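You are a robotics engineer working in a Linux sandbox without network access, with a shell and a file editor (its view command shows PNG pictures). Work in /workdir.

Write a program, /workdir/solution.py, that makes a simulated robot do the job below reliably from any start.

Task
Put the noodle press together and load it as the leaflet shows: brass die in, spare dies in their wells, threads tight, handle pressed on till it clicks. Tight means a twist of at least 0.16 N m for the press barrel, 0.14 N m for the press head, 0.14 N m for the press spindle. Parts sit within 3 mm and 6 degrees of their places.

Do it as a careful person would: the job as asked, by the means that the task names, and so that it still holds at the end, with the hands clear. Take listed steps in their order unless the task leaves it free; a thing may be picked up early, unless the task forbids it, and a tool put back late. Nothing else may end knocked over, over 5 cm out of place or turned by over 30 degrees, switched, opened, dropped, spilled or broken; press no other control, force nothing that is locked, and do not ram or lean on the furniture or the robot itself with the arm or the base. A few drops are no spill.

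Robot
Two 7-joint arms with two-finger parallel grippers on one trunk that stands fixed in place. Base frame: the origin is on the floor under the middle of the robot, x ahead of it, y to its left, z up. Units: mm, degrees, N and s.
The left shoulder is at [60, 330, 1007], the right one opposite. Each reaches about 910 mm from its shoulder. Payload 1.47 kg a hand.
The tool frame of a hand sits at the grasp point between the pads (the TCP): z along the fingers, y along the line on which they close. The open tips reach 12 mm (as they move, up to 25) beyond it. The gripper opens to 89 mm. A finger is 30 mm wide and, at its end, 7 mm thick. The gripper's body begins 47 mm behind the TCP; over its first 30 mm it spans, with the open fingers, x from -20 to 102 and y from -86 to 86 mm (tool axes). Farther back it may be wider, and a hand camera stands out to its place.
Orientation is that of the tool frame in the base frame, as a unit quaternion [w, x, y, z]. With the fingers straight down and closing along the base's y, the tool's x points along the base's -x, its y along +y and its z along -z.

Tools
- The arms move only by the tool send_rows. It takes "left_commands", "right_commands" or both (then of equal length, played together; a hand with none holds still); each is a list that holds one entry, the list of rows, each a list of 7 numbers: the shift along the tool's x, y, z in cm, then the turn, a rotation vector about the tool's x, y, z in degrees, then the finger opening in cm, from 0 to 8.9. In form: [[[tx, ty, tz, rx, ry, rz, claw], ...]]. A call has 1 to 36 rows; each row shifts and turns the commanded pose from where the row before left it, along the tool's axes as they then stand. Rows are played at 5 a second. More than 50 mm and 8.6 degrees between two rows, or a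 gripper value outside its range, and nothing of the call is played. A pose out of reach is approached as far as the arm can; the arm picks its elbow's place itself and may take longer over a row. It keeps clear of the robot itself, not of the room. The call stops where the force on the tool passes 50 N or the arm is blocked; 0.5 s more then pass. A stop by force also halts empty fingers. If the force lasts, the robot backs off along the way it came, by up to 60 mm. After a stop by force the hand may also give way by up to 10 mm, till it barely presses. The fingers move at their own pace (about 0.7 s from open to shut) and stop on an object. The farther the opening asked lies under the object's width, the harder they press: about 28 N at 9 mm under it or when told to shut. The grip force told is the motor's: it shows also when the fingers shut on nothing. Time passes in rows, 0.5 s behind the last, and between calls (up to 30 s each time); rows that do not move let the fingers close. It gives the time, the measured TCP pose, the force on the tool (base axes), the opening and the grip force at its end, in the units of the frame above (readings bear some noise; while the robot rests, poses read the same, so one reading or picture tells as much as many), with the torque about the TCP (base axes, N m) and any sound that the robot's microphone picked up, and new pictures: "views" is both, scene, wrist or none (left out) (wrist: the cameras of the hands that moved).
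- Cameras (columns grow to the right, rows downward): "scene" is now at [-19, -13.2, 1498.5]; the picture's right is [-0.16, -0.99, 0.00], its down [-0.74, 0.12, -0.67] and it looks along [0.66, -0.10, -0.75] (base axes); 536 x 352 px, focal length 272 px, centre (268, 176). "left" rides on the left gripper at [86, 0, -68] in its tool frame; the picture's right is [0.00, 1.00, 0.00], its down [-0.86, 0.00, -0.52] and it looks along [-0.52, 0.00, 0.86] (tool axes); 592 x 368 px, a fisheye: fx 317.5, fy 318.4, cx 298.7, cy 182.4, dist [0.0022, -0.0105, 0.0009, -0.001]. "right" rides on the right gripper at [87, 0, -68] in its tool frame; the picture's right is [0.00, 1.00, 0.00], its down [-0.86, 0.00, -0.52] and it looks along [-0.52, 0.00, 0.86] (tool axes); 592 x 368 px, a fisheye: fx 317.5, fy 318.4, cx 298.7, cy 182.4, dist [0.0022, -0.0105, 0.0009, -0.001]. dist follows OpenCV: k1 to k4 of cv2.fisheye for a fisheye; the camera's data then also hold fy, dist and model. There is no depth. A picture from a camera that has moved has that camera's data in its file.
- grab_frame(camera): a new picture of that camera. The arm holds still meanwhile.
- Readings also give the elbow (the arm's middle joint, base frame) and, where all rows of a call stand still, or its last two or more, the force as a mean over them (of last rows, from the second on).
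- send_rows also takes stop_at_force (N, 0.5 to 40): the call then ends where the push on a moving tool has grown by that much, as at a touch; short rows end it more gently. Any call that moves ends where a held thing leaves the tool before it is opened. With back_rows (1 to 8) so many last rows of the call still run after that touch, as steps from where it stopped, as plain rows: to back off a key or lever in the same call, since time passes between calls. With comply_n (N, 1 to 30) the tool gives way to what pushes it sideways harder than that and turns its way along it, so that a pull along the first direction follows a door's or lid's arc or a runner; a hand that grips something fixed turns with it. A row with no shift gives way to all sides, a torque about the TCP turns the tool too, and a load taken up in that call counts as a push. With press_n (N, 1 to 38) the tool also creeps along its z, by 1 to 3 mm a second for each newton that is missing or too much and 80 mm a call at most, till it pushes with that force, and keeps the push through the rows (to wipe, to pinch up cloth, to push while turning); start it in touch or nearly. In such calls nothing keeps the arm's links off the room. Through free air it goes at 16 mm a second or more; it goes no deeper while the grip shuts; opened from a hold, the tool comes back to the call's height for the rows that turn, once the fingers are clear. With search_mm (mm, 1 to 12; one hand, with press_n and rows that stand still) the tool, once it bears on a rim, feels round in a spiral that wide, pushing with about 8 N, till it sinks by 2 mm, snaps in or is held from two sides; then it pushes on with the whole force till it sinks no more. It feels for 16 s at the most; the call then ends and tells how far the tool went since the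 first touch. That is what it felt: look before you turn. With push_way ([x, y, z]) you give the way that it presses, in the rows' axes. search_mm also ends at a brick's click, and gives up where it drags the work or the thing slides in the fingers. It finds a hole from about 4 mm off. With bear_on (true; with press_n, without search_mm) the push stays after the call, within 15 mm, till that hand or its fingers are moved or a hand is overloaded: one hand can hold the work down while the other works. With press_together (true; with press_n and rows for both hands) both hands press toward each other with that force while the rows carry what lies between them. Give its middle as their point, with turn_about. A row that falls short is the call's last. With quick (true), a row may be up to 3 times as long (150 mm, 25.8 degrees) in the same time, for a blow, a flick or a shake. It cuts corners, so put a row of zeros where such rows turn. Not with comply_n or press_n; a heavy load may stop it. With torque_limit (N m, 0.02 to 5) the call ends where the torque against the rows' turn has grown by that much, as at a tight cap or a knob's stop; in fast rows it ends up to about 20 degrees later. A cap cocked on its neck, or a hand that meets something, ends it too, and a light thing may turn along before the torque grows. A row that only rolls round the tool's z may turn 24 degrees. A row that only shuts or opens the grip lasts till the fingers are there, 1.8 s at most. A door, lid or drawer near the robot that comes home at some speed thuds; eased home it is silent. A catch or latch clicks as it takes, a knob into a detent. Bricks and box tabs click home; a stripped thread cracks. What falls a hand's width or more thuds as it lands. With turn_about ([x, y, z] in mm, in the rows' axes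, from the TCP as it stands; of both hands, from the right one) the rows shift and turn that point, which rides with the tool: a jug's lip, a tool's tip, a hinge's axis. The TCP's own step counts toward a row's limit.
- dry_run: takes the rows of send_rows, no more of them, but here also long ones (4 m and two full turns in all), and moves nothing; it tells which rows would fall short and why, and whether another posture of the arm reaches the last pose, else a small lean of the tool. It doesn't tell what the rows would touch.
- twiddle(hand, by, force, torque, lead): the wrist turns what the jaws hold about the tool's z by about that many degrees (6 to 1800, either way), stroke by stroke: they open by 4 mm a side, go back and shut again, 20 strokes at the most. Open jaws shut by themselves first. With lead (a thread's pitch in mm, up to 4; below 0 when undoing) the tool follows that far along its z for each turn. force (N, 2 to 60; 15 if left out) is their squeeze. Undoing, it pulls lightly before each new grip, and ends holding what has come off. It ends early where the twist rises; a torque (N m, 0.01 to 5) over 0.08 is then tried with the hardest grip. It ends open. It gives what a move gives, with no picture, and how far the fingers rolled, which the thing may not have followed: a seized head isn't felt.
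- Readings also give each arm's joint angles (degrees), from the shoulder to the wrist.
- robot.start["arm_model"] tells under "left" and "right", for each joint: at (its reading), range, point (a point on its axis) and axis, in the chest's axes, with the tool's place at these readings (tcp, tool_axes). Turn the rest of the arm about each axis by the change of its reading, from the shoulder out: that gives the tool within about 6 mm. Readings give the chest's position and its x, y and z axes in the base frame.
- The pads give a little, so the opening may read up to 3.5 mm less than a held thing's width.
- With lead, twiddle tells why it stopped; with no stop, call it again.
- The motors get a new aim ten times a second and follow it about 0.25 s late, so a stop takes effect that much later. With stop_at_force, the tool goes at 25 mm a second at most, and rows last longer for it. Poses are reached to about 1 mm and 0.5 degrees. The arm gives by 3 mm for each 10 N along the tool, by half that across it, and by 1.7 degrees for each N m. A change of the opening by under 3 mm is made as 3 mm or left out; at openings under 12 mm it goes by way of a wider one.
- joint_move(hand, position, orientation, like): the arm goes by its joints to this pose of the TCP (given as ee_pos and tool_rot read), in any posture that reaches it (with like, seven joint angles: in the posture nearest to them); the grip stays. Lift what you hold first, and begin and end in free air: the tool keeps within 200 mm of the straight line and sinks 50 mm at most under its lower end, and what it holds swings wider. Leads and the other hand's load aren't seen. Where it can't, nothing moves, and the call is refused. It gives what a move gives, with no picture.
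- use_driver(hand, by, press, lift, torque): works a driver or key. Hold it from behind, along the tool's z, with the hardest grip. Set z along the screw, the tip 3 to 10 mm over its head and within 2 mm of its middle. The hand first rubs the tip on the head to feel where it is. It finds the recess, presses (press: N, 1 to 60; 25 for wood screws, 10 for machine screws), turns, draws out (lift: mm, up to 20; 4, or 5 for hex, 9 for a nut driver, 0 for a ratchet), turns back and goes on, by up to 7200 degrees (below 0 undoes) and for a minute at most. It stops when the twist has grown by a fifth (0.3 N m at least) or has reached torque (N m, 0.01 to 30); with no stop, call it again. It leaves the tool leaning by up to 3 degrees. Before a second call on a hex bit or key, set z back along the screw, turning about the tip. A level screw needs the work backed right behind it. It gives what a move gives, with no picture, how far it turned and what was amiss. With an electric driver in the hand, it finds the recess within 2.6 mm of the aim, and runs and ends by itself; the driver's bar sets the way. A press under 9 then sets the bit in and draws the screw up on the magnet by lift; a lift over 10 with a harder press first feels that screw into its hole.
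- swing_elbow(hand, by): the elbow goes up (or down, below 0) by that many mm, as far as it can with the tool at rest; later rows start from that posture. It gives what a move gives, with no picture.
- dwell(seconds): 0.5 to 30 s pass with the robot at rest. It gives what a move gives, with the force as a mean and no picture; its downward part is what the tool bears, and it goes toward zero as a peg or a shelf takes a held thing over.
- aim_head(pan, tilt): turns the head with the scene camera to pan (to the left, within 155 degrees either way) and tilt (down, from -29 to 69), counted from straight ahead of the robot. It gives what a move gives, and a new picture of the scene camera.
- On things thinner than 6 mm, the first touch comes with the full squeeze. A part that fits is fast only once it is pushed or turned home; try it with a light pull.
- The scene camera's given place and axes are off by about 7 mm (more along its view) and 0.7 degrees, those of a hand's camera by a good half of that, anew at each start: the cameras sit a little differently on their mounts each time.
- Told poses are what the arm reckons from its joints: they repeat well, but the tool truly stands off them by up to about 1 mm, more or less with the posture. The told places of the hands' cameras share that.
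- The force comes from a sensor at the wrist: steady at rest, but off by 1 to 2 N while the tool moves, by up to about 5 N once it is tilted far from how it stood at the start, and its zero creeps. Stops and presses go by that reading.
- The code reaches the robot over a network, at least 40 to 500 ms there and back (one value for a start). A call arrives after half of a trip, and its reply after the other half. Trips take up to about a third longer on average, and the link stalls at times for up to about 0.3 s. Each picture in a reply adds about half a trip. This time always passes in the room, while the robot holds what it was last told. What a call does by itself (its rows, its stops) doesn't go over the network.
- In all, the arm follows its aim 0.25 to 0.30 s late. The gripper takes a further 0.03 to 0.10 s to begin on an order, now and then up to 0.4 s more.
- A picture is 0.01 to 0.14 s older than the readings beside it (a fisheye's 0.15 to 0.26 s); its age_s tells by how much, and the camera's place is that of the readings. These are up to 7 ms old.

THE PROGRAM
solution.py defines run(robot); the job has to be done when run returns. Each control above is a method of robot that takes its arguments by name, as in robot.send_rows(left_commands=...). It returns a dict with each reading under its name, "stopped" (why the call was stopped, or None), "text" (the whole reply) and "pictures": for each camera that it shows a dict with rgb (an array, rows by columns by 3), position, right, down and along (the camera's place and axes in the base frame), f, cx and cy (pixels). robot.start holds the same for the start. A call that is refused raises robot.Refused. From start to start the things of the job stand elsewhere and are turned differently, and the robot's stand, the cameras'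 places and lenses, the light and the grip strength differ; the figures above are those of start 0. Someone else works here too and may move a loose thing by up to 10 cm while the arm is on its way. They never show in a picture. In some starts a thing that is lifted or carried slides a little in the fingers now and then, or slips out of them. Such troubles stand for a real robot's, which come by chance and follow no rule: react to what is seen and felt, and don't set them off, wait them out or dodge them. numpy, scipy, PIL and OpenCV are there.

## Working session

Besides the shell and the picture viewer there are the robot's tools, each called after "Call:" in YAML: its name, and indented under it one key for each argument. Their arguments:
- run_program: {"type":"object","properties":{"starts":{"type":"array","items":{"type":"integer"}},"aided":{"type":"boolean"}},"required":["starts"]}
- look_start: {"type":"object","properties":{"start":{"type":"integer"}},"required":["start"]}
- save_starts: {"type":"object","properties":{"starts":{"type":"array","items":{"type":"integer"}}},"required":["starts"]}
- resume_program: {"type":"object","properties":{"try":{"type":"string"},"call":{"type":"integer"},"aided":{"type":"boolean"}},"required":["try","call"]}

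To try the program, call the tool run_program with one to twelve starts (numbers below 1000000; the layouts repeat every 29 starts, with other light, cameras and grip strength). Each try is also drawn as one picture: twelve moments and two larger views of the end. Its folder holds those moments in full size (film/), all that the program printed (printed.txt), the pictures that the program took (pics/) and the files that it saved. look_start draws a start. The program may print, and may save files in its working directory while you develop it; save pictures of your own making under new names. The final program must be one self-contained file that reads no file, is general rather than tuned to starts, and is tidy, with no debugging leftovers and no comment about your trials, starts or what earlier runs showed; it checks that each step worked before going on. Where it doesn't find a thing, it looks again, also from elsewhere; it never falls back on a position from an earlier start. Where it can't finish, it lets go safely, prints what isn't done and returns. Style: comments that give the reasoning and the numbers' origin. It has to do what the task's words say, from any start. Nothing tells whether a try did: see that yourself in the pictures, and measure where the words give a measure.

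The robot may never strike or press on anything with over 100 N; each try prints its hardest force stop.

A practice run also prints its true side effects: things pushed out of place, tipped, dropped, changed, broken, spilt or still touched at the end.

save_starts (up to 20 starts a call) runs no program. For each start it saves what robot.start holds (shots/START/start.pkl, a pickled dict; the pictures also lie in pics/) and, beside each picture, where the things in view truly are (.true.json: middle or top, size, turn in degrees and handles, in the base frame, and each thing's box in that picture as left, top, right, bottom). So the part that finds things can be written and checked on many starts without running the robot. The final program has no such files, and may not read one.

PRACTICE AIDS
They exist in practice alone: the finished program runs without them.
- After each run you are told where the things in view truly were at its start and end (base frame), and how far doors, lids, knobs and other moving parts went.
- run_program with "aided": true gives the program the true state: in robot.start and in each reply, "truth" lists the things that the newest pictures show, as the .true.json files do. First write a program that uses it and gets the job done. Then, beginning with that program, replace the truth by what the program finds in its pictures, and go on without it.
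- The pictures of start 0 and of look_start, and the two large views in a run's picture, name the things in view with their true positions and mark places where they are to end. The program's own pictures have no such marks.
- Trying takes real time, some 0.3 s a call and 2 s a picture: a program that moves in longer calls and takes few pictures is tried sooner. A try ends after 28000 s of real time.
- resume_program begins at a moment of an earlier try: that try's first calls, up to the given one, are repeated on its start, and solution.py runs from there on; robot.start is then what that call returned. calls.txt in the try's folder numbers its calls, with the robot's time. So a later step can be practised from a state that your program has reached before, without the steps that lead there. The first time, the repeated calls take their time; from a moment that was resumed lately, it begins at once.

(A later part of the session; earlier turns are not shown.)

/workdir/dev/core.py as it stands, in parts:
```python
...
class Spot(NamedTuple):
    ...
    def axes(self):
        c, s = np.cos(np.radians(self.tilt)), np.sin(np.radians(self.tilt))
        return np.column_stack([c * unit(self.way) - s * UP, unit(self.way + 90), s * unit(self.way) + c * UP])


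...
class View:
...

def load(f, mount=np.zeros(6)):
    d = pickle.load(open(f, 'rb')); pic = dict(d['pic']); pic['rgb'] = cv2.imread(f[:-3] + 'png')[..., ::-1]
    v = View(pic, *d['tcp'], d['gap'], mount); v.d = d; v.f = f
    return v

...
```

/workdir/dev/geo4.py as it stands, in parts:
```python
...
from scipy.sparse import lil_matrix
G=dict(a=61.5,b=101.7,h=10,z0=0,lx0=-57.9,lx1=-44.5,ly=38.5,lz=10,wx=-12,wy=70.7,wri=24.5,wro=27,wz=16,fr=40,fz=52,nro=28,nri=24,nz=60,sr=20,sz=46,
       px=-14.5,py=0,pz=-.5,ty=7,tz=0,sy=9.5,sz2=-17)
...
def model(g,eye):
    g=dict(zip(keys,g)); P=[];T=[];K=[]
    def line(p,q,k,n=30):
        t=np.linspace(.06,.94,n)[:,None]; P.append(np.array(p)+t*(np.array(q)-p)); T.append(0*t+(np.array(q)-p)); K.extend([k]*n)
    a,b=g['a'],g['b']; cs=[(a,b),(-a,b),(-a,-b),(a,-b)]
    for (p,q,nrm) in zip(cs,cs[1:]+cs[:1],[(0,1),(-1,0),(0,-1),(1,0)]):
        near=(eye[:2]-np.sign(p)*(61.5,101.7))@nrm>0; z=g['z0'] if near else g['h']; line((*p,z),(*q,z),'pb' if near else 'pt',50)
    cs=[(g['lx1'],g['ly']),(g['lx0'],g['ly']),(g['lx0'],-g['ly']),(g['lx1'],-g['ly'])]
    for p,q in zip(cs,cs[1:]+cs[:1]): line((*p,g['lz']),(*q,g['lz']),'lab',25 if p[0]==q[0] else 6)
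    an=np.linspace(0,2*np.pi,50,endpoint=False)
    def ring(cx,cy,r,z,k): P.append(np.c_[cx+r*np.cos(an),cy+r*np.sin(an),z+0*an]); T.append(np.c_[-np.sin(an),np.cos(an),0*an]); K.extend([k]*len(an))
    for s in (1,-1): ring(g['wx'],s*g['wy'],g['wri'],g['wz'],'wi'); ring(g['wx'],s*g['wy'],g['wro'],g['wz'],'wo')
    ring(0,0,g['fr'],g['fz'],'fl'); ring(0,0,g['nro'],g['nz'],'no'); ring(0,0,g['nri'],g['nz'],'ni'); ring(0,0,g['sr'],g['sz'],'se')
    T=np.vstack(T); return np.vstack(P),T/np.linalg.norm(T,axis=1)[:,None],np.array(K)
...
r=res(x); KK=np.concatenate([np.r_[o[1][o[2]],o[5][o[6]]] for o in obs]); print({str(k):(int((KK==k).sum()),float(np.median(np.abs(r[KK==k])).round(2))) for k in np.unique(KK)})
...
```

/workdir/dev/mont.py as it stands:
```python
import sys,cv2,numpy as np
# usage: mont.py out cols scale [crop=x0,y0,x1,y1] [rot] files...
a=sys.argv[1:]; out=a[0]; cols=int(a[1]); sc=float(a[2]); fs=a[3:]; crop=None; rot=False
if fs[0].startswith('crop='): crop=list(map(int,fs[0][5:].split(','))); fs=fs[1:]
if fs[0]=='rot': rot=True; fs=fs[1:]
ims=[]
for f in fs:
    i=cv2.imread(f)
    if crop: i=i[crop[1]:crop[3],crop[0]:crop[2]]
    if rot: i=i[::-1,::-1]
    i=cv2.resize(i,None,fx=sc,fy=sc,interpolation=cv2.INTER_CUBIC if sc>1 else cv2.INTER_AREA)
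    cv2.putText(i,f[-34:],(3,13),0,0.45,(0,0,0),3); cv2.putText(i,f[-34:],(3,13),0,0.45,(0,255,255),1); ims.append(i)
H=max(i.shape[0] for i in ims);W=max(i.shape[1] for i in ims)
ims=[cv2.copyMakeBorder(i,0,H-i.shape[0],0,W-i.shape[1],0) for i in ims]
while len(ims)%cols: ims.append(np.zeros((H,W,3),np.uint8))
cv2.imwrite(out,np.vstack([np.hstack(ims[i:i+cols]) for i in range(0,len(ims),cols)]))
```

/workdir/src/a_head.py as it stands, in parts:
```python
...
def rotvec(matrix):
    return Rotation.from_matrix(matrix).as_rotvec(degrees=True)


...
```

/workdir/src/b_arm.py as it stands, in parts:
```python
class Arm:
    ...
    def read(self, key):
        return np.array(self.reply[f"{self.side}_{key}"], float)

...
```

```bash
cd /workdir/dev; cat >> geo4.py <<'E'
i=0
for (v,c),o in zip(V,obs):
    i+=o[2].sum(); n=o[6].sum(); rr=r[i:i+n]; i+=n
    if n and c in (0,1,2,6):
        K=o[5][o[6]]; side=(np.arange(len(o[6]))<len(o[6])/2)[o[6]]
        print(c,v.gap,np.round(v.axes.T@(v.picture['position']-v.tcp),1),[np.array([np.median(rr[(K==k)&(side==s)]) for k in ('far','end','tip','o1','o2')]) for s in (1,0)])
for c in range(10): 
    v=[v for v,k in V if k==c][0]; print(c,{k:v.picture[k] for k in ('f','fy','cx','cy','dist')})
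E
python3 geo4.py 2>&1 | tail -32
```

```text
025_start21 r [ 0.95  0.68 -0.18] [ 5.07 -0.04  7.7  -0.33 -0.09 -0.11]
025_start21 l [-0.64 -0.76 -0.32] [ 0.35  1.09 -0.3  -0.34 -0.05  0.02]
0 60.1 [ 85.3  -0.  -67.5] [array([-0.32, -0.63,  0.22,  0.89, -0.43]), array([-0.02,  0.74, -0.03, -0.59, -0.39])]
0 60.1 [ 85.8  -0.9 -67.2] [array([ 1.76,  0.9 , -0.98, -1.36,   nan]), array([ 1.53,  2.48,  1.03, -1.81, -1.79])]
0 60.1 [ 85.5  -0.2 -68. ] [array([ 0.17,  0.1 ,  0.69,  0.27, -1.17]), array([ 0.43,  0.83, -0.55, -0.46, -0.64])]
0 60.1 [ 85.1   0.1 -67.4] [array([-0.83, -1.16,  0.17,  1.4 ,  0.23]), array([-0.33,  0.72,  0.03, -0.33, -0.22])]
0 60.1 [ 85.6   0.8 -67.1] [array([-2.09,  1.7 , -0.52,  2.6 ,  1.55]), array([-2.14, -0.94,  0.66,  1.66,  2.18])]
1 60.1 [ 87.7   0.5 -67.5] [array([ 0.03, -0.95,   nan, -0.86, -2.08]), array([-2.09, -0.96,  2.13,  3.01,   nan])]
1 60.1 [ 86.9   1.3 -67.7] [array([-2.46, -3.02, -0.69,  2.58,  1.76]), array([ 1.83,  1.13,  0.2 , -0.06, -0.89])]
1 60.1 [ 87.    0.8 -67.1] [array([-1.56, -2.47, -2.12,  1.09,  0.1 ]), array([-2.52, -1.7 ,  1.29,  3.49,   nan])]
1 60.1 [ 88.    0.2 -67.5] [array([ 0.59, -0.46, -2.99, -1.8 ,   nan]), array([-1.91, -0.46,   nan,  3.21,   nan])]
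1 60.1 [ 87.6  -1.1 -67.2] [array([-2.14,  1.78, -2.25,   nan,  1.57]), array([ 1.88,   nan,  1.76, -0.72, -0.69])]
2 60.0 [ 85.6  -0.3 -67.4] [array([-0.27,  0.22,  2.38,  0.4 ,  2.02]), array([-0.16, -0.46, -2.17, -0.22,  0.89])]
2 60.0 [ 86.1  -0.7 -67.4] [array([ 1.84,  1.54,  0.9 , -1.98, -0.51]), array([ 1.13,  1.27, -0.64, -1.  ,  0.14])]
2 60.0 [ 85.6  -1.1 -67.9] [array([ 1.78,  2.56,  3.08, -1.62, -0.22]), array([ 1.94,  1.1 , -2.47, -2.05, -1.37])]
2 60.0 [ 85.5  -0.3 -67.5] [array([0.17, 1.01, 3.09, 0.13, 1.84]), array([ 0.6 ,  0.25,   nan, -0.99, -0.01])]
2 60.0 [ 85.6   0.6 -67.6] [array([-2.61, -1.64, -0.26,   nan,   nan]), array([-0.82,  1.32,  1.06,  2.11,   nan])]
6 60.2 [ 85.9  -0.5 -67.3] [array([ 0.19,  0.18,  0.08, -0.63, -0.55]), array([ 0.81,  1.3 , -0.1 , -0.71, -1.64])]
6 60.2 [ 86.8  -0.7 -67. ] [array([ 1.4 ,  0.23, -2.04, -2.15, -2.31]), array([ 0.43,  1.72,  1.99,  0.33, -0.45])]
6 60.2 [ 86.   -0.5 -67.5] [array([ 0.09, -0.16, -0.17, -0.43, -0.25]), array([ 0.2 ,  0.63,  0.  ,  0.25, -0.78])]
6 60.2 [ 85.6  -0.9 -67.2] [array([ 0.93,  0.97,  0.9 , -1.04, -0.77]), array([ 1.74,  2.07, -0.6 , -1.81,  0.6 ])]
6 60.2 [ 85.5   0.1 -67.6] [array([-1.45, -0.65,   nan,  1.41,  2.38]), array([-0.18, -0.32, -2.07, -0.23, -0.96])]
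0 {'f': 317.5, 'fy': 318.4, 'cx': 298.7, 'cy': 182.4, 'dist': array([ 0.  , -0.01,  0.  , -0.  ])}
1 {'f': 317.5, 'fy': 318.4, 'cx': 298.7, 'cy': 182.4, 'dist': array([ 0.  , -0.01,  0.  , -0.  ])}
2 {'f': 317.5, 'fy': 318.4, 'cx': 298.7, 'cy': 182.4, 'dist': array([ 0.  , -0.01,  0.  , -0.  ])}
3 {'f': 317.5, 'fy': 318.4, 'cx': 298.7, 'cy': 182.4, 'dist': array([ 0.  , -0.01,  0.  , -0.  ])}
4 {'f': 317.5, 'fy': 318.4, 'cx': 298.7, 'cy': 182.4, 'dist': array([ 0.  , -0.01,  0.  , -0.  ])}
5 {'f': 317.5, 'fy': 318.4, 'cx': 298.7, 'cy': 182.4, 'dist': array([ 0.  , -0.01,  0.  , -0.  ])}
6 {'f': 317.5, 'fy': 318.4, 'cx': 298.7, 'cy': 182.4, 'dist': array([ 0.  , -0.01,  0.  , -0.  ])}
7 {'f': 317.5, 'fy': 318.4, 'cx': 298.7, 'cy': 182.4, 'dist': array([ 0.  , -0.01,  0.  , -0.  ])}
8 {'f': 317.5, 'fy': 318.4, 'cx': 298.7, 'cy': 182.4, 'dist': array([ 0.  , -0.01,  0.  , -0.  ])}
9 {'f': 317.5, 'fy': 318.4, 'cx': 298.7, 'cy': 182.4, 'dist': array([ 0.  , -0.01,  0.  , -0.  ])}
```

```bash
cd /workdir/dev; cat > t3.py <<'E'
from core import *
s=pickle.load(open('../shots/0/start.pkl','rb'))
for side in ('left','right'):
    w,x,y,z=s[side+'_tool_rot']; R=Rotation.from_quat([x,y,z,w]).as_matrix(); p=s['pictures'][side]
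    A0=R.T@np.column_stack([p[k] for k in ('right','down','along')]); print(side,R.T@(p['position']-s[side+'_ee_pos']),A0.round(4).tolist())
    for f in sorted(glob.glob(f'../runs/025_start0/v*_{side[0]}_*.pkl'))[:26]:
        v=load(f); A=v.axes.T@v.frame; print(f[-26:],v.axes.T@(v.eye-v.tcp),rotvec(A@A0.T))
E
python3 t3.py; sed -n 1,40p ../runs/025_start0/calls.txt | cut -c1-60 | paste - - - -
```

```text
left [ 85.9   -0.97 -67.6 ] [[0.0006, -0.8558, -0.5173], [1.0, 0.0005, 0.0002], [0.0001, -0.5173, 0.8558]]
5_start0/v001_l_survey.pkl [ 87.57   0.81 -67.17] [-0.07  0.02  0.04]
5_start0/v002_l_survey.pkl [ 87.53   1.07 -67.12] [0.01 0.06 0.06]
5_start0/v003_l_survey.pkl [ 87.29   1.   -66.81] [0.01 0.01 0.06]
tart0/v012_l_calibrate.pkl [ 87.9    0.11 -67.06] [-0.    0.01  0.02]
tart0/v013_l_calibrate.pkl [ 86.56   1.37 -67.94] [-0.03  0.13  0.  ]
tart0/v014_l_calibrate.pkl [ 87.41   0.68 -67.04] [-0.02  0.08  0.  ]
tart0/v015_l_calibrate.pkl [ 87.48   0.42 -67.35] [0.07 0.03 0.07]
tart0/v016_l_calibrate.pkl [ 87.25  -0.69 -67.09] [ 0.06 -0.05  0.12]
/v017_l_find_brass_die.pkl [ 87.92   0.44 -67.27] [0.   0.04 0.01]
v018_l_hover_brass_die.pkl [ 87.7    0.68 -67.27] [0.03 0.05 0.06]
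19_l_gripped_brass_die.pkl [ 87.65   0.29 -67.49] [ 0.07  0.06 -0.  ]
020_l_lifted_brass_die.pkl [ 87.79   0.67 -67.45] [0.04 0.03 0.02]
v021_l_bring_brass_die.pkl [ 87.91   0.5  -67.35] [ 0.07 -0.04  0.05]
/v022_l_over_brass_die.pkl [ 88.09   0.12 -67.09] [ 0.08 -0.07  0.04]
/v023_l_done_brass_die.pkl [ 87.53   0.35 -67.31] [0.01 0.04 0.04]
rt0/v024_l_find_barrel.pkl [ 87.58   0.81 -67.38] [ 0.05  0.08 -0.04]
t0/v025_l_hover_barrel.pkl [ 87.71   0.94 -67.14] [-0.06  0.02  0.07]
/v026_l_gripped_barrel.pkl [ 87.21   0.87 -67.46] [-0.05  0.11  0.12]
0/v027_l_lifted_barrel.pkl [ 87.04   0.98 -67.31] [0.   0.1  0.13]
t0/v028_l_bring_barrel.pkl [ 87.07   0.87 -67.36] [-0.03 -0.    0.04]
rt0/v029_l_over_barrel.pkl [ 87.14   1.11 -67.7 ] [-0.07  0.09  0.03]
rt0/v030_l_done_barrel.pkl [ 87.44   0.99 -67.29] [-0.03  0.08  0.07]
tart0/v045_l_find_head.pkl [ 87.18   0.75 -67.6 ] [0.1  0.1  0.07]
art0/v046_l_hover_head.pkl [ 87.48   1.15 -67.37] [0.04 0.11 0.11]
t0/v047_l_gripped_head.pkl [ 87.6    0.74 -67.29] [-0.04  0.04  0.1 ]
rt0/v048_l_lifted_head.pkl [ 87.26   0.91 -67.13] [-0.07  0.16  0.09]
right [ 87.37  -0.57 -66.98] [[-0.0006, -0.8555, -0.5177], [1.0, -0.0006, -0.0004], [0.0001, -0.5177, 0.8555]]
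5_start0/v004_r_survey.pkl [ 85.15   0.15 -67.7 ] [-0.13  0.12 -0.02]
5_start0/v005_r_survey.pkl [ 85.2    0.2  -67.92] [-0.01  0.13 -0.1 ]
5_start0/v006_r_survey.pkl [ 84.78   0.2  -67.87] [ 0.    0.12 -0.08]
tart0/v007_r_calibrate.pkl [ 85.31   0.1  -67.37] [ 0.05  0.04 -0.06]
tart0/v008_r_calibrate.pkl [ 85.77  -0.79 -67.42] [-0.09  0.1   0.03]
tart0/v009_r_calibrate.pkl [ 85.55  -0.32 -67.73] [-0.06 -0.02 -0.07]
tart0/v010_r_calibrate.pkl [ 85.13   0.21 -67.41] [ 0.03  0.13 -0.08]
tart0/v011_r_calibrate.pkl [ 85.91   0.84 -66.98] [-0.    0.03  0.  ]
art0/v031_r_find_dough.pkl [ 85.47   0.02 -67.21] [-0.02  0.1  -0.01]
rt0/v032_r_hover_dough.pkl [ 85.38  -0.44 -67.16] [-0.02  0.18 -0.12]
0/v033_r_gripped_dough.pkl [ 85.35  -0.02 -67.49] [-0.04  0.11 -0.02]
t0/v034_r_lifted_dough.pkl [ 85.38   0.12 -66.95] [ 0.04  0.01 -0.  ]
rt0/v035_r_bring_dough.pkl [ 85.36  -0.25 -67.29] [0.01 0.09 0.05]
art0/v036_r_over_dough.pkl [ 85.37   0.1  -67.37] [ 0.07  0.11 -0.11]
art0/v037_r_done_dough.pkl [ 85.36  -0.23 -67.3 ] [-0.03  0.05  0.01]
rt0/v038_r_find_piston.pkl [ 85.58   0.44 -67.41] [-0.03  0.05  0.01]
t0/v039_r_hover_piston.pkl [ 85.59   0.62 -67.06] [-0.05  0.19  0.01]
/v040_r_gripped_piston.pkl [ 85.32   0.55 -67.26] [ 0.07  0.08 -0.03]
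0/v041_r_lifted_piston.pkl [ 85.42   0.53 -67.24] [ 0.07  0.09 -0.04]
t0/v042_r_bring_piston.pkl [ 85.52  -0.17 -67.43] [-0.06  0.11 -0.04]
rt0/v043_r_over_piston.pkl [ 85.48   0.04 -67.02] [0.04 0.05 0.02]
rt0/v044_r_done_piston.pkl [ 85.49  -0.32 -66.99] [-0.02  0.04  0.01]
t0/v052_r_find_spindle.pkl [ 85.06   0.27 -67.42] [-0.04  0.15 -0.05]
0/v053_r_hover_spindle.pkl [ 85.55   0.57 -67.57] [ 0.06  0.18 -0.05]
v054_r_gripped_spindle.pkl [ 85.26   0.14 -67.53] [ 0.    0.15 -0.04]
/v055_r_lifted_spindle.pkl [ 85.51   0.42 -67.25] [ 0.02  0.13 -0.05]
1 4.0 s joint_move	2 7.4 s joint_move	3 9.4 s send_rows	4 9.4 s grab_frame
5 11.7 s send_rows	6 11.7 s grab_frame	7 13.9 s send_rows	8 14.0 s grab_frame
9 17.8 s send_rows	10 19.6 s send_rows	11 19.7 s grab_frame	12 21.9 s send_rows
13 22.0 s grab_frame	14 24.2 s send_rows	15 24.2 s grab_frame	16 26.5 s send_rows
17 26.5 s grab_frame	18 29.6 s send_rows	19 29.6 s grab_frame	20 32.1 s send_rows
21 32.1 s grab_frame	22 34.6 s send_rows	23 34.6 s grab_frame	24 37.8 s send_rows
25 37.9 s grab_frame	26 41.7 s send_rows	27 46.0 s send_rows	28 46.0 s grab_frame
29 49.0 s send_rows	30 49.1 s grab_frame	31 51.5 s send_rows	32 51.6 s grab_frame
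33 54.0 s send_rows	34 54.0 s grab_frame	35 57.3 s send_rows	36 57.3 s grab_frame
37 60.6 s send_rows	38 60.6 s grab_frame	39 62.5 s send_rows	40 62.5 s grab_frame
```

```bash
cd /workdir/dev; python3 - <<'E'
s=open('core.py').read()
s=s.replace('''    v = View(pic, *d['tcp'], d['gap'], mount)''','''    told = np.column_stack([pic[k] for k in ("right", "down", "along")]); axes = told @ A0.T
    pic['position'] = d['tcp'][0] + axes @ (86.3, 0, -67.4)
    v = View(pic, d['tcp'][0], axes, d['gap'], mount)''')
s=s.replace("def load(","A0=np.array([[0,-0.8557,-0.5175],[1,0,0],[0,-0.5175,0.8557]])\ndef load(")
open('core.py','w').write(s)
s=open('geo4.py').read()
s=s.replace("ring(g['wx'],s*g['wy'],g['wri'],g['wz'],'wi'); ","").replace("wro=27,wz=16","wro=25.5,wz=14")
s=s[:s.index("for c in range(10): ")]
open('geo4.py','w').write(s)
E
python3 geo4.py 2>&1 | tail -34 | head -24
```

```text
2 0.28
2 0.28
{'a': 61.57, 'b': 101.45, 'h': 10.77, 'z0': 2.56, 'lx0': -57.98, 'lx1': -44.03, 'ly': 38.31, 'lz': 11.31, 'wx': -11.82, 'wy': 69.84, 'wri': 24.5, 'wro': 25.59, 'wz': 14.08, 'fr': 39.25, 'fz': 51.32, 'nro': 26.92, 'nri': 24.06, 'nz': 59.47, 'sr': 18.47, 'sz': 49.63, 'px': -14.07, 'py': -0.22, 'pz': -1.44, 'ty': 7.16, 'tz': -1.28, 'sy': 9.65, 'sz2': -17.0}
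{'end': (1399, 0.24), 'far': (1399, 0.12), 'fl': (3396, 0.5), 'lab': (4305, 0.37), 'ni': (4000, 0.36), 'no': (4000, 0.26), 'o1': (800, 0.19), 'o2': (799, 0.44), 'pb': (2473, 0.24), 'pt': (12745, 0.18), 'se': (3333, 0.35), 'tip': (600, 0.31), 'wo': (6864, 0.43)}
016_start0 r [0.51 0.84 0.54] [-2.49 -0.17 -5.46 -0.5   0.21 -0.37]
016_start0 l [-0.69 -0.33  0.27] [-2.2   1.88 -3.79 -0.32  0.34 -0.23]
016_start25 r [-0.09  1.36 -0.03] [ 4.14 -0.5   8.08 -0.47  0.09 -0.36]
016_start25 l [-0.45  0.51 -0.07] [-0.12 -0.31  5.85 -0.15  0.56 -0.11]
025_start0 r [0.55 0.93 0.56] [-2.45 -0.27 -5.49 -0.51  0.2  -0.4 ]
025_start0 l [-0.63 -0.39  0.34] [-2.34  1.96 -3.68 -0.3   0.41 -0.29]
025_start18 r [ 0.44  0.2  -0.22] [-1.53  3.51  4.14 -0.02  0.24  0.35]
025_start18 l [ 0.16  0.17 -0.26] [ 1.52  0.   -0.9   0.    0.32  0.28]
025_start21 r [ 0.63 -0.08 -0.21] [ 4.75 -0.53  7.55 -0.38 -0.01 -0.07]
025_start21 l [ 0.52 -1.02 -0.38] [ 0.43  1.65 -0.81 -0.2  -0.11  0.07]
0 60.1 [ 86.3  -0.  -67.4] [array([-0.03, -0.76, -2.01,  0.51, -0.6 ]), array([-0.2 ,  1.03,  2.12, -0.17, -0.37])]
0 60.1 [ 86.3  -0.  -67.4] [array([-0.12, -0.77, -1.99,  0.55, -0.63]), array([-0.2 ,  1.22,  2.14, -0.19, -0.38])]
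0 60.1 [ 86.3   0.  -67.4] [array([-0.18, -0.91, -2.02,  0.54, -0.57]), array([-0.25,  1.06,  2.21,  0.24, -0.26])]
0 60.1 [ 86.3   0.  -67.4] [array([-0.03, -0.71, -1.96,  0.46, -0.58]), array([-0.1 ,  1.2 ,  2.09, -0.26, -0.38])]
0 60.1 [ 86.3   0.  -67.4] [array([-0.06, -0.93, -2.03,  0.31, -0.72]), array([-0.26,  1.08,  2.07, -0.26, -0.32])]
1 60.1 [ 86.3   0.  -67.4] [array([-0.03,  0.08, -0.36,  0.16, -0.55]), array([-0.04, -0.18, -0.37,  0.37, -0.04])]
1 60.1 [ 86.3   0.  -67.4] [array([-0.04,  0.08, -0.34,  0.18, -0.5 ]), array([-0.  , -0.06, -0.21,  0.41,  0.13])]
1 60.1 [ 86.3  -0.  -67.4] [array([-0.11, -0.  , -0.34,  0.09, -0.64]), array([ 0.04, -0.2 , -0.19,  0.39, -0.03])]
1 60.1 [ 86.3   0.  -67.4] [array([-0.08, -0.  , -0.29,  0.06, -0.56]), array([-0.05, -0.2 , -0.25,  0.29,  0.08])]
1 60.1 [ 86.3  -0.  -67.4] [array([-0.06, -0.09, -0.39,  0.02, -0.67]), array([ 0.01, -0.1 , -0.23,  0.27, -0.02])]
```

Call:
save_starts:
  starts: [100,101,102,103,104,105,106,107,108,109,110,111]

```text
shots/100: start.pkl, pics/000_scene.true.json, pics/000_right.true.json, pics/000_left.true.json
shots/101: start.pkl, pics/000_scene.true.json, pics/000_right.true.json, pics/000_left.true.json
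shots/102: start.pkl, pics/000_scene.true.json, pics/000_right.true.json, pics/000_left.true.json
shots/103: start.pkl, pics/000_scene.true.json, pics/000_right.true.json, pics/000_left.true.json
shots/104: start.pkl, pics/000_scene.true.json, pics/000_right.true.json, pics/000_left.true.json
shots/105: start.pkl, pics/000_scene.true.json, pics/000_right.true.json, pics/000_left.true.json
shots/106: start.pkl, pics/000_scene.true.json, pics/000_right.true.json, pics/000_left.true.json
shots/107: start.pkl, pics/000_scene.true.json, pics/000_right.true.json, pics/000_left.true.json
shots/108: start.pkl, pics/000_scene.true.json, pics/000_right.true.json, pics/000_left.true.json
shots/109: start.pkl, pics/000_scene.true.json, pics/000_right.true.json, pics/000_left.true.json
shots/110: start.pkl, pics/000_scene.true.json, pics/000_right.true.json, pics/000_left.true.json
shots/111: start.pkl, pics/000_scene.true.json, pics/000_right.true.json, pics/000_left.true.json
```

```bash
cd /workdir/dev; python3 - <<'E'
from core import *
for i in [0,1,2]+list(range(100,112)):
    s=pickle.load(open(f'../shots/{i}/start.pkl','rb')); out=[]
    for side in ('left','right'):
        w,x,y,z=s[side+'_tool_rot']; R=Rotation.from_quat([x,y,z,w]).as_matrix(); p=s['pictures'][side]
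        A=R.T@np.column_stack([p[k] for k in ('right','down','along')]); out+=[R.T@(p['position']-s[side+'_ee_pos']),rotvec(A@A0.T),p['f'],p['cx'],p['cy'],p['rgb'].shape[:2]]
    print(i,*out,s['chest position'],s['left_finger_gap'])
E
python3 mont.py /tmp/m.png 4 0.56 $(for i in 100 101 102 103 104 105 106 107 108 109 110 111; do ls ../shots/$i/pics/*left.png ../shots/$i/pics/*right.png; done)
```

```text
0 [ 85.9   -0.97 -67.6 ] [ 0.    0.01 -0.03] 317.5 298.7 182.4 (368, 592) [ 87.37  -0.57 -66.98] [ 0.   -0.01  0.04] 317.5 298.7 182.4 (368, 592) [0.1, 0.1, 1007.0] 88.8
1 [ 85.2   -0.16 -67.9 ] [0.18 0.05 0.07] 317.5 298.7 182.4 (368, 592) [ 86.96  -0.77 -67.27] [ 0.06  0.08 -0.01] 317.5 298.7 182.4 (368, 592) [0.2, 0.1, 1007.0] 88.8
2 [ 87.7   -0.26 -67.6 ] [0.06 0.05 0.1 ] 317.5 298.7 182.4 (368, 592) [ 86.33   1.23 -66.83] [0.   0.02 0.04] 317.5 298.7 182.4 (368, 592) [0.1, -0.1, 1007.1] 88.8
100 [ 86.6   -1.07 -67.8 ] [-0.    0.03 -0.01] 317.5 298.7 182.4 (368, 592) [ 87.4   0.3 -67.1] [0.01 0.03 0.1 ] 317.5 298.7 182.4 (368, 592) [0.1, -0.1, 1006.9] 88.8
101 [ 87.7    1.02 -67.6 ] [ 0.11  0.16 -0.11] 317.5 298.7 182.4 (368, 592) [ 85.47   0.2  -67.37] [ 0.08  0.25 -0.02] 317.5 298.7 182.4 (368, 592) [0.0, 0.2, 1007.2] 88.9
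102 [ 87.1    0.86 -67.5 ] [ 0.06  0.06 -0.01] 317.5 298.7 182.4 (368, 592) [ 85.9   -0.07 -67.3 ] [ 0.13  0.06 -0.05] 317.5 298.7 182.4 (368, 592) [0.1, 0.0, 1006.9] 88.8
103 [ 86.64   1.04 -67.72] [ 0.04 -0.06  0.02] 317.5 298.7 182.4 (368, 592) [ 85.7   -0.17 -67.1 ] [ 0.   -0.03  0.02] 317.5 298.7 182.4 (368, 592) [0.0, 0.1, 1007.1] 88.9
104 [ 85.9   0.6 -67.9] [ 0.03  0.   -0.01] 317.5 298.7 182.4 (368, 592) [ 86.5  -0.9 -66.9] [ 0.07 -0.03 -0.  ] 317.5 298.7 182.4 (368, 592) [-0.1, -0.1, 1006.9] 88.9
105 [ 85.64  -0.5  -67.83] [ 0.05  0.05 -0.  ] 317.5 298.7 182.4 (368, 592) [ 87.4  -0.5 -67.1] [0.08 0.13 0.03] 317.5 298.7 182.4 (368, 592) [0.1, -0.1, 1006.9] 88.8
106 [ 87.2   -1.27 -67.8 ] [0.01 0.09 0.01] 317.5 298.7 182.4 (368, 592) [ 87.1   0.9 -67.1] [0.03 0.09 0.08] 317.5 298.7 182.4 (368, 592) [0.0, 0.0, 1006.9] 88.7
107 [ 87.44   0.06 -67.63] [0.   0.05 0.01] 317.5 298.7 182.4 (368, 592) [ 86.23   0.35 -67.45] [ 0.02  0.12 -0.04] 317.5 298.7 182.4 (368, 592) [-0.1, -0.0, 1007.0] 88.8
108 [ 85.6  -0.1 -67.5] [ 0.12  0.04 -0.  ] 317.5 298.7 182.4 (368, 592) [ 86.8   -0.67 -67.2 ] [ 0.13  0.05 -0.1 ] 317.5 298.7 182.4 (368, 592) [0.1, -0.1, 1006.9] 88.8
109 [ 86.1    0.83 -67.8 ] [ 0.04  0.07 -0.02] 317.5 298.7 182.4 (368, 592) [ 86.2   -0.87 -67.3 ] [-0.01  0.11 -0.07] 317.5 298.7 182.4 (368, 592) [-0.2, -0.0, 1007.0] 88.8
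110 [ 85.8    0.53 -67.7 ] [-0.01  0.14 -0.03] 317.5 298.7 182.4 (368, 592) [ 86.3   -0.95 -67.2 ] [-0.    0.15  0.04] 317.5 298.7 182.4 (368, 592) [-0.0, 0.0, 1007.1] 88.7
111 [ 86.1    0.52 -67.7 ] [-0.03  0.   -0.06] 317.5 298.7 182.4 (368, 592) [ 86.1   -0.77 -67.2 ] [ 0.03  0.03 -0.05] 317.5 298.7 182.4 (368, 592) [0.1, 0.0, 1006.8] 88.8
```

View /tmp/m.png

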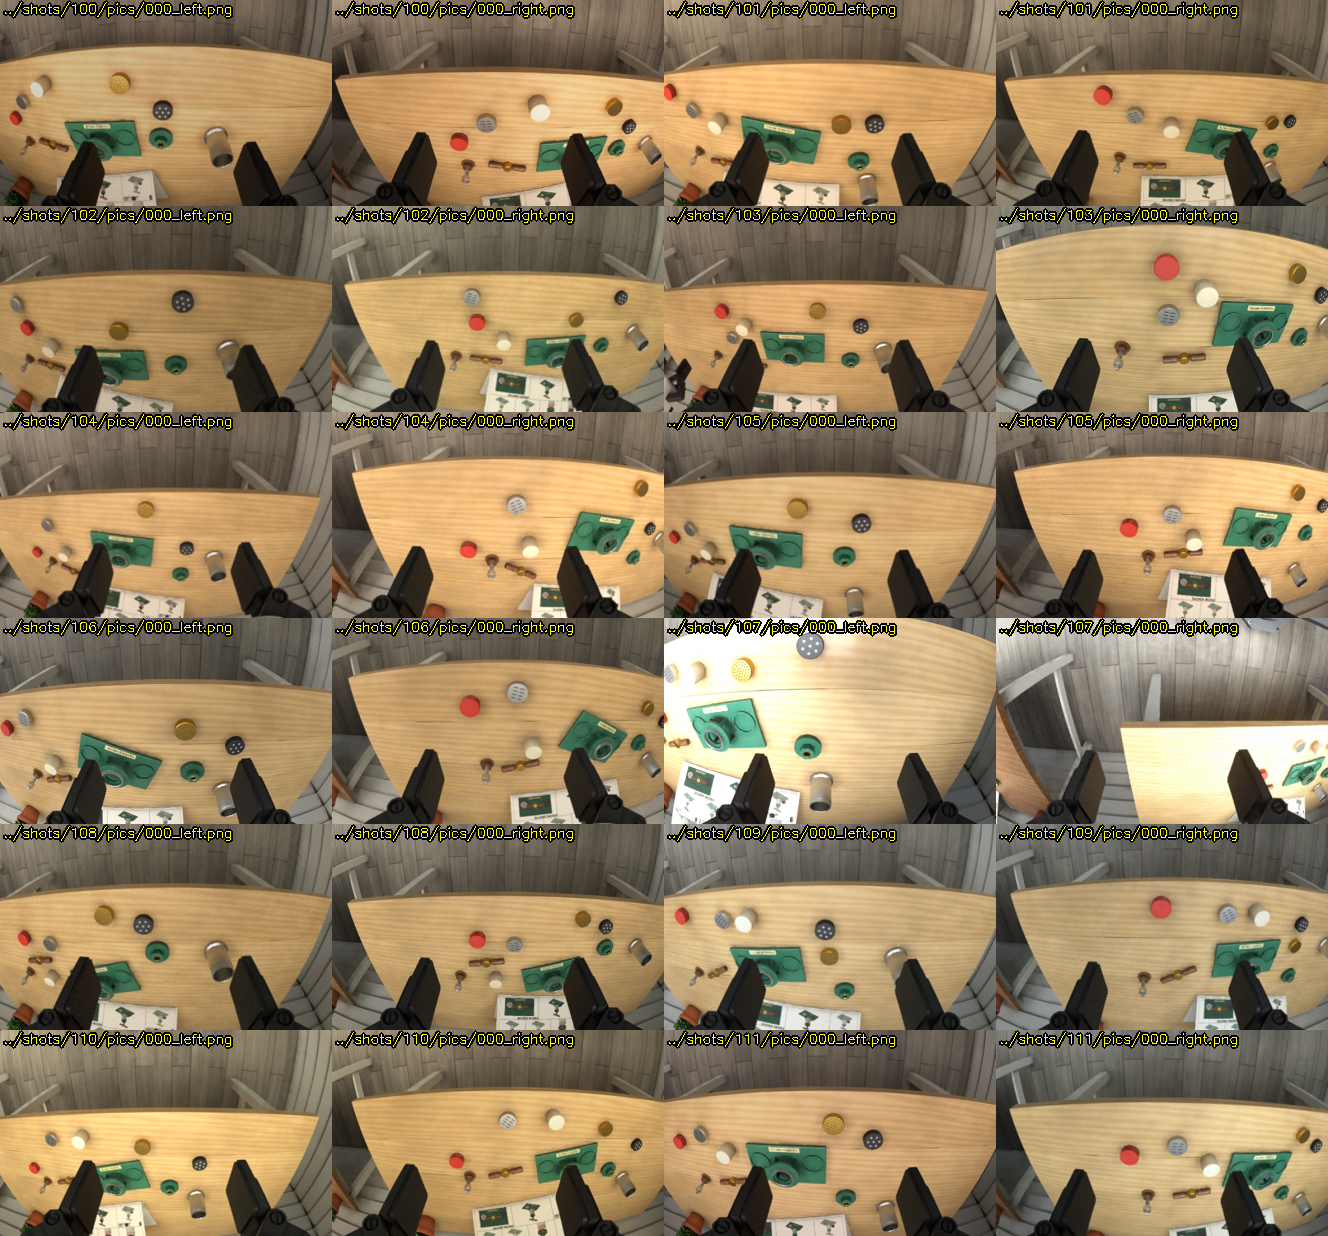

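```bash
cd /workdir; ls; wc -l src/* dev/*; cat build.sh; cat src/a_head.py
```

```text
__pycache__
build.sh
dev
pics
runs
shots
solution.py
src
src_old1
start0
   125 src/a_head.py
   204 src/b_arm.py
   376 src/d_job.py
    59 src/dev_aided.py
    18 src/dev_ex1.py
    35 src/dev_truth.py
   226 dev/core.py
    21 dev/ex1.py
     8 dev/ex10.py
    54 dev/ex2.py
    23 dev/ex3.py
    28 dev/ex4.py
    18 dev/ex5.py
    33 dev/ex6.py
    38 dev/ex7.py
    24 dev/ex8.py
    10 dev/ex9.py
    24 dev/geo1.py
    60 dev/geo2.py
    16 dev/geo3.py
    82 dev/geo4.py
   228 dev/layouts.pkl
    37 dev/lib0.py
    75 dev/lib1.py
     0 dev/log.txt
    16 dev/mont.py
     2 dev/mount24r.npy
     3 dev/mounts.pkl
    16 dev/plan_test.py
    16 dev/t1.py
    14 dev/t2.py
     7 dev/t3.py
    37 dev/vis0.py
  1933 total
#!/bin/bash
# usage: build.sh truth|dev|final
cd /workdir
case $1 in
 truth) cat src/a_head.py src/b_arm.py src/dev_truth.py src/d_job.py src/dev_aided.py > solution.py;;
esac
python3 -m py_compile solution.py
"""Assemble and load the noodle press in the order of its leaflet.

1 stand, 2 brass die, 3 barrel, 4 dough, 5 piston, 6 head, 7 spindle, 8 handle,
9 spare dies (seen from the label: black in the left well, silver in the right).

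Every place is measured with the hand cameras, which are first calibrated on the
stand.  Units are mm, degrees, N and N m; heights count from the table top.
"""
from dataclasses import dataclass
from typing import NamedTuple

import cv2
import numpy as np
from scipy.optimize import least_squares
from scipy.spatial.transform import Rotation

UP = np.array([0.0, 0.0, 1.0])


class Trouble(Exception):
    """A step did not go as it should; it may be tried again."""


@dataclass(frozen=True)
class Part:
    radius: float       # of its widest ring
    height: float
    width: float        # between the pads
    low: float          # no finger may reach below this height over its foot
    rim: float          # height of the opening that its foot enters
    rest: float         # height of its foot when the hand has put it in
    home: float         # height of its foot in the finished press
    pitch: float = 0    # of its right-hand thread
    tight: float = 0    # twist that the task asks for


# Sizes of the press.  `low` keeps the fingers off the rim that the part enters, off the head's
# disc and off the spindle's holder.  Dough and piston slide the rest of the way by themselves.
PARTS = {
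    "brass die": Part(23, 18, 46, 6, 60, 55, 52),
    "barrel": Part(32, 90, 54, 56, 60, 58, 52, pitch=3, tight=0.16),
    "dough": Part(21.5, 44, 43, 26, 142, 121, 70),
    "piston": Part(23, 24, 46, 11, 142, 133, 114),
    "head": Part(31, 32, 34, 15.5, 142, 139, 133, pitch=3, tight=0.14),
    "spindle": Part(11, 76, 22, 48, 166, 158, 138, pitch=4, tight=0.14),
    "handle": Part(13, 20, 26, 3, 214, 203, 202),
    "black die": Part(23, 18, 46, 6, 14, 10, 10),
    "silver die": Part(23, 18, 46, 6, 14, 10, 10),
}
# In the stand's own axes: x away from the label side, y to the left.
WELLS = {"black die": (-12.0, 70.7), "silver die": (-12.0, -70.7)}
PLATE = (62.0, 102.0, 10.0)     # half depth, half length, height
BAR = 56.0                      # half length of the handle
HOLDER = (20.0, 26.0)           # radius and height of the cup that the spindle comes in


def unit(angle):
    return np.array([np.cos(np.radians(angle)), np.sin(np.radians(angle)), 0.0])


def bearing(v):
    return np.degrees(np.arctan2(v[1], v[0]))


def wrap(angle, period=360):
    return (angle + period / 2) % period - period / 2


def turned(rotvec):
    return Rotation.from_rotvec(rotvec, degrees=True).as_matrix()


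def rotvec(matrix):
    return Rotation.from_matrix(matrix).as_rotvec(degrees=True)


def tool(heading, lean):
    """Tool axes with a level closing line: the camera's side points to `heading`, and the
    fingertips are swung from straight down toward that side by `lean`."""
    ahead, c, s = unit(heading), np.cos(np.radians(lean)), np.sin(np.radians(lean))
    return np.column_stack([c * ahead + s * UP, unit(heading - 90), s * ahead - c * UP])


def tip(gap):
    """How far the fingertips reach beyond the TCP; they swing on parallel links."""
    return np.interp(gap, [0, 22, 36, 46, 56, 70, 89], [24.7, 25, 24.5, 23.6, 22, 18.7, 12.3])


class Pose(NamedTuple):
    p: np.ndarray
    heading: float
    lean: float

    @property
    def axes(self):
        return tool(self.heading, self.lean)

    def moved(self, shift):
        return self._replace(p=self.p + shift)

    def toward(self, other, share):
        return Pose(*(a + (b - a) * share for a, b in zip(self, other)))


class Hold(NamedTuple):
    """How a part sits in the hand: it is upright when the tool leans by `lean`, and the middle
    of its foot is at `foot` in tool axes."""
    name: str
    lean: float
    foot: np.ndarray

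    @classmethod
    def planned(cls, name, lean):
        part, s = PARTS[name], np.sin(np.radians(lean))
        # A leaning pad meets the part nearer to its low corner, which lengthens the contact.
        across = -np.clip((min(part.height - part.low, 30) / 2 + 9) * s, -9, 9)
        across *= name != "spindle"
        height = part.low + (15 - abs(across)) * abs(s)
        return cls(name, lean, np.array([across, 0, tip(part.width)]) - height * tool(0, lean)[2])

    def pose(self, foot, heading):
        """The tool's pose that stands the part upright with its foot at `foot`."""
        return Pose(foot - tool(heading, self.lean) @ self.foot, heading, self.lean)
```

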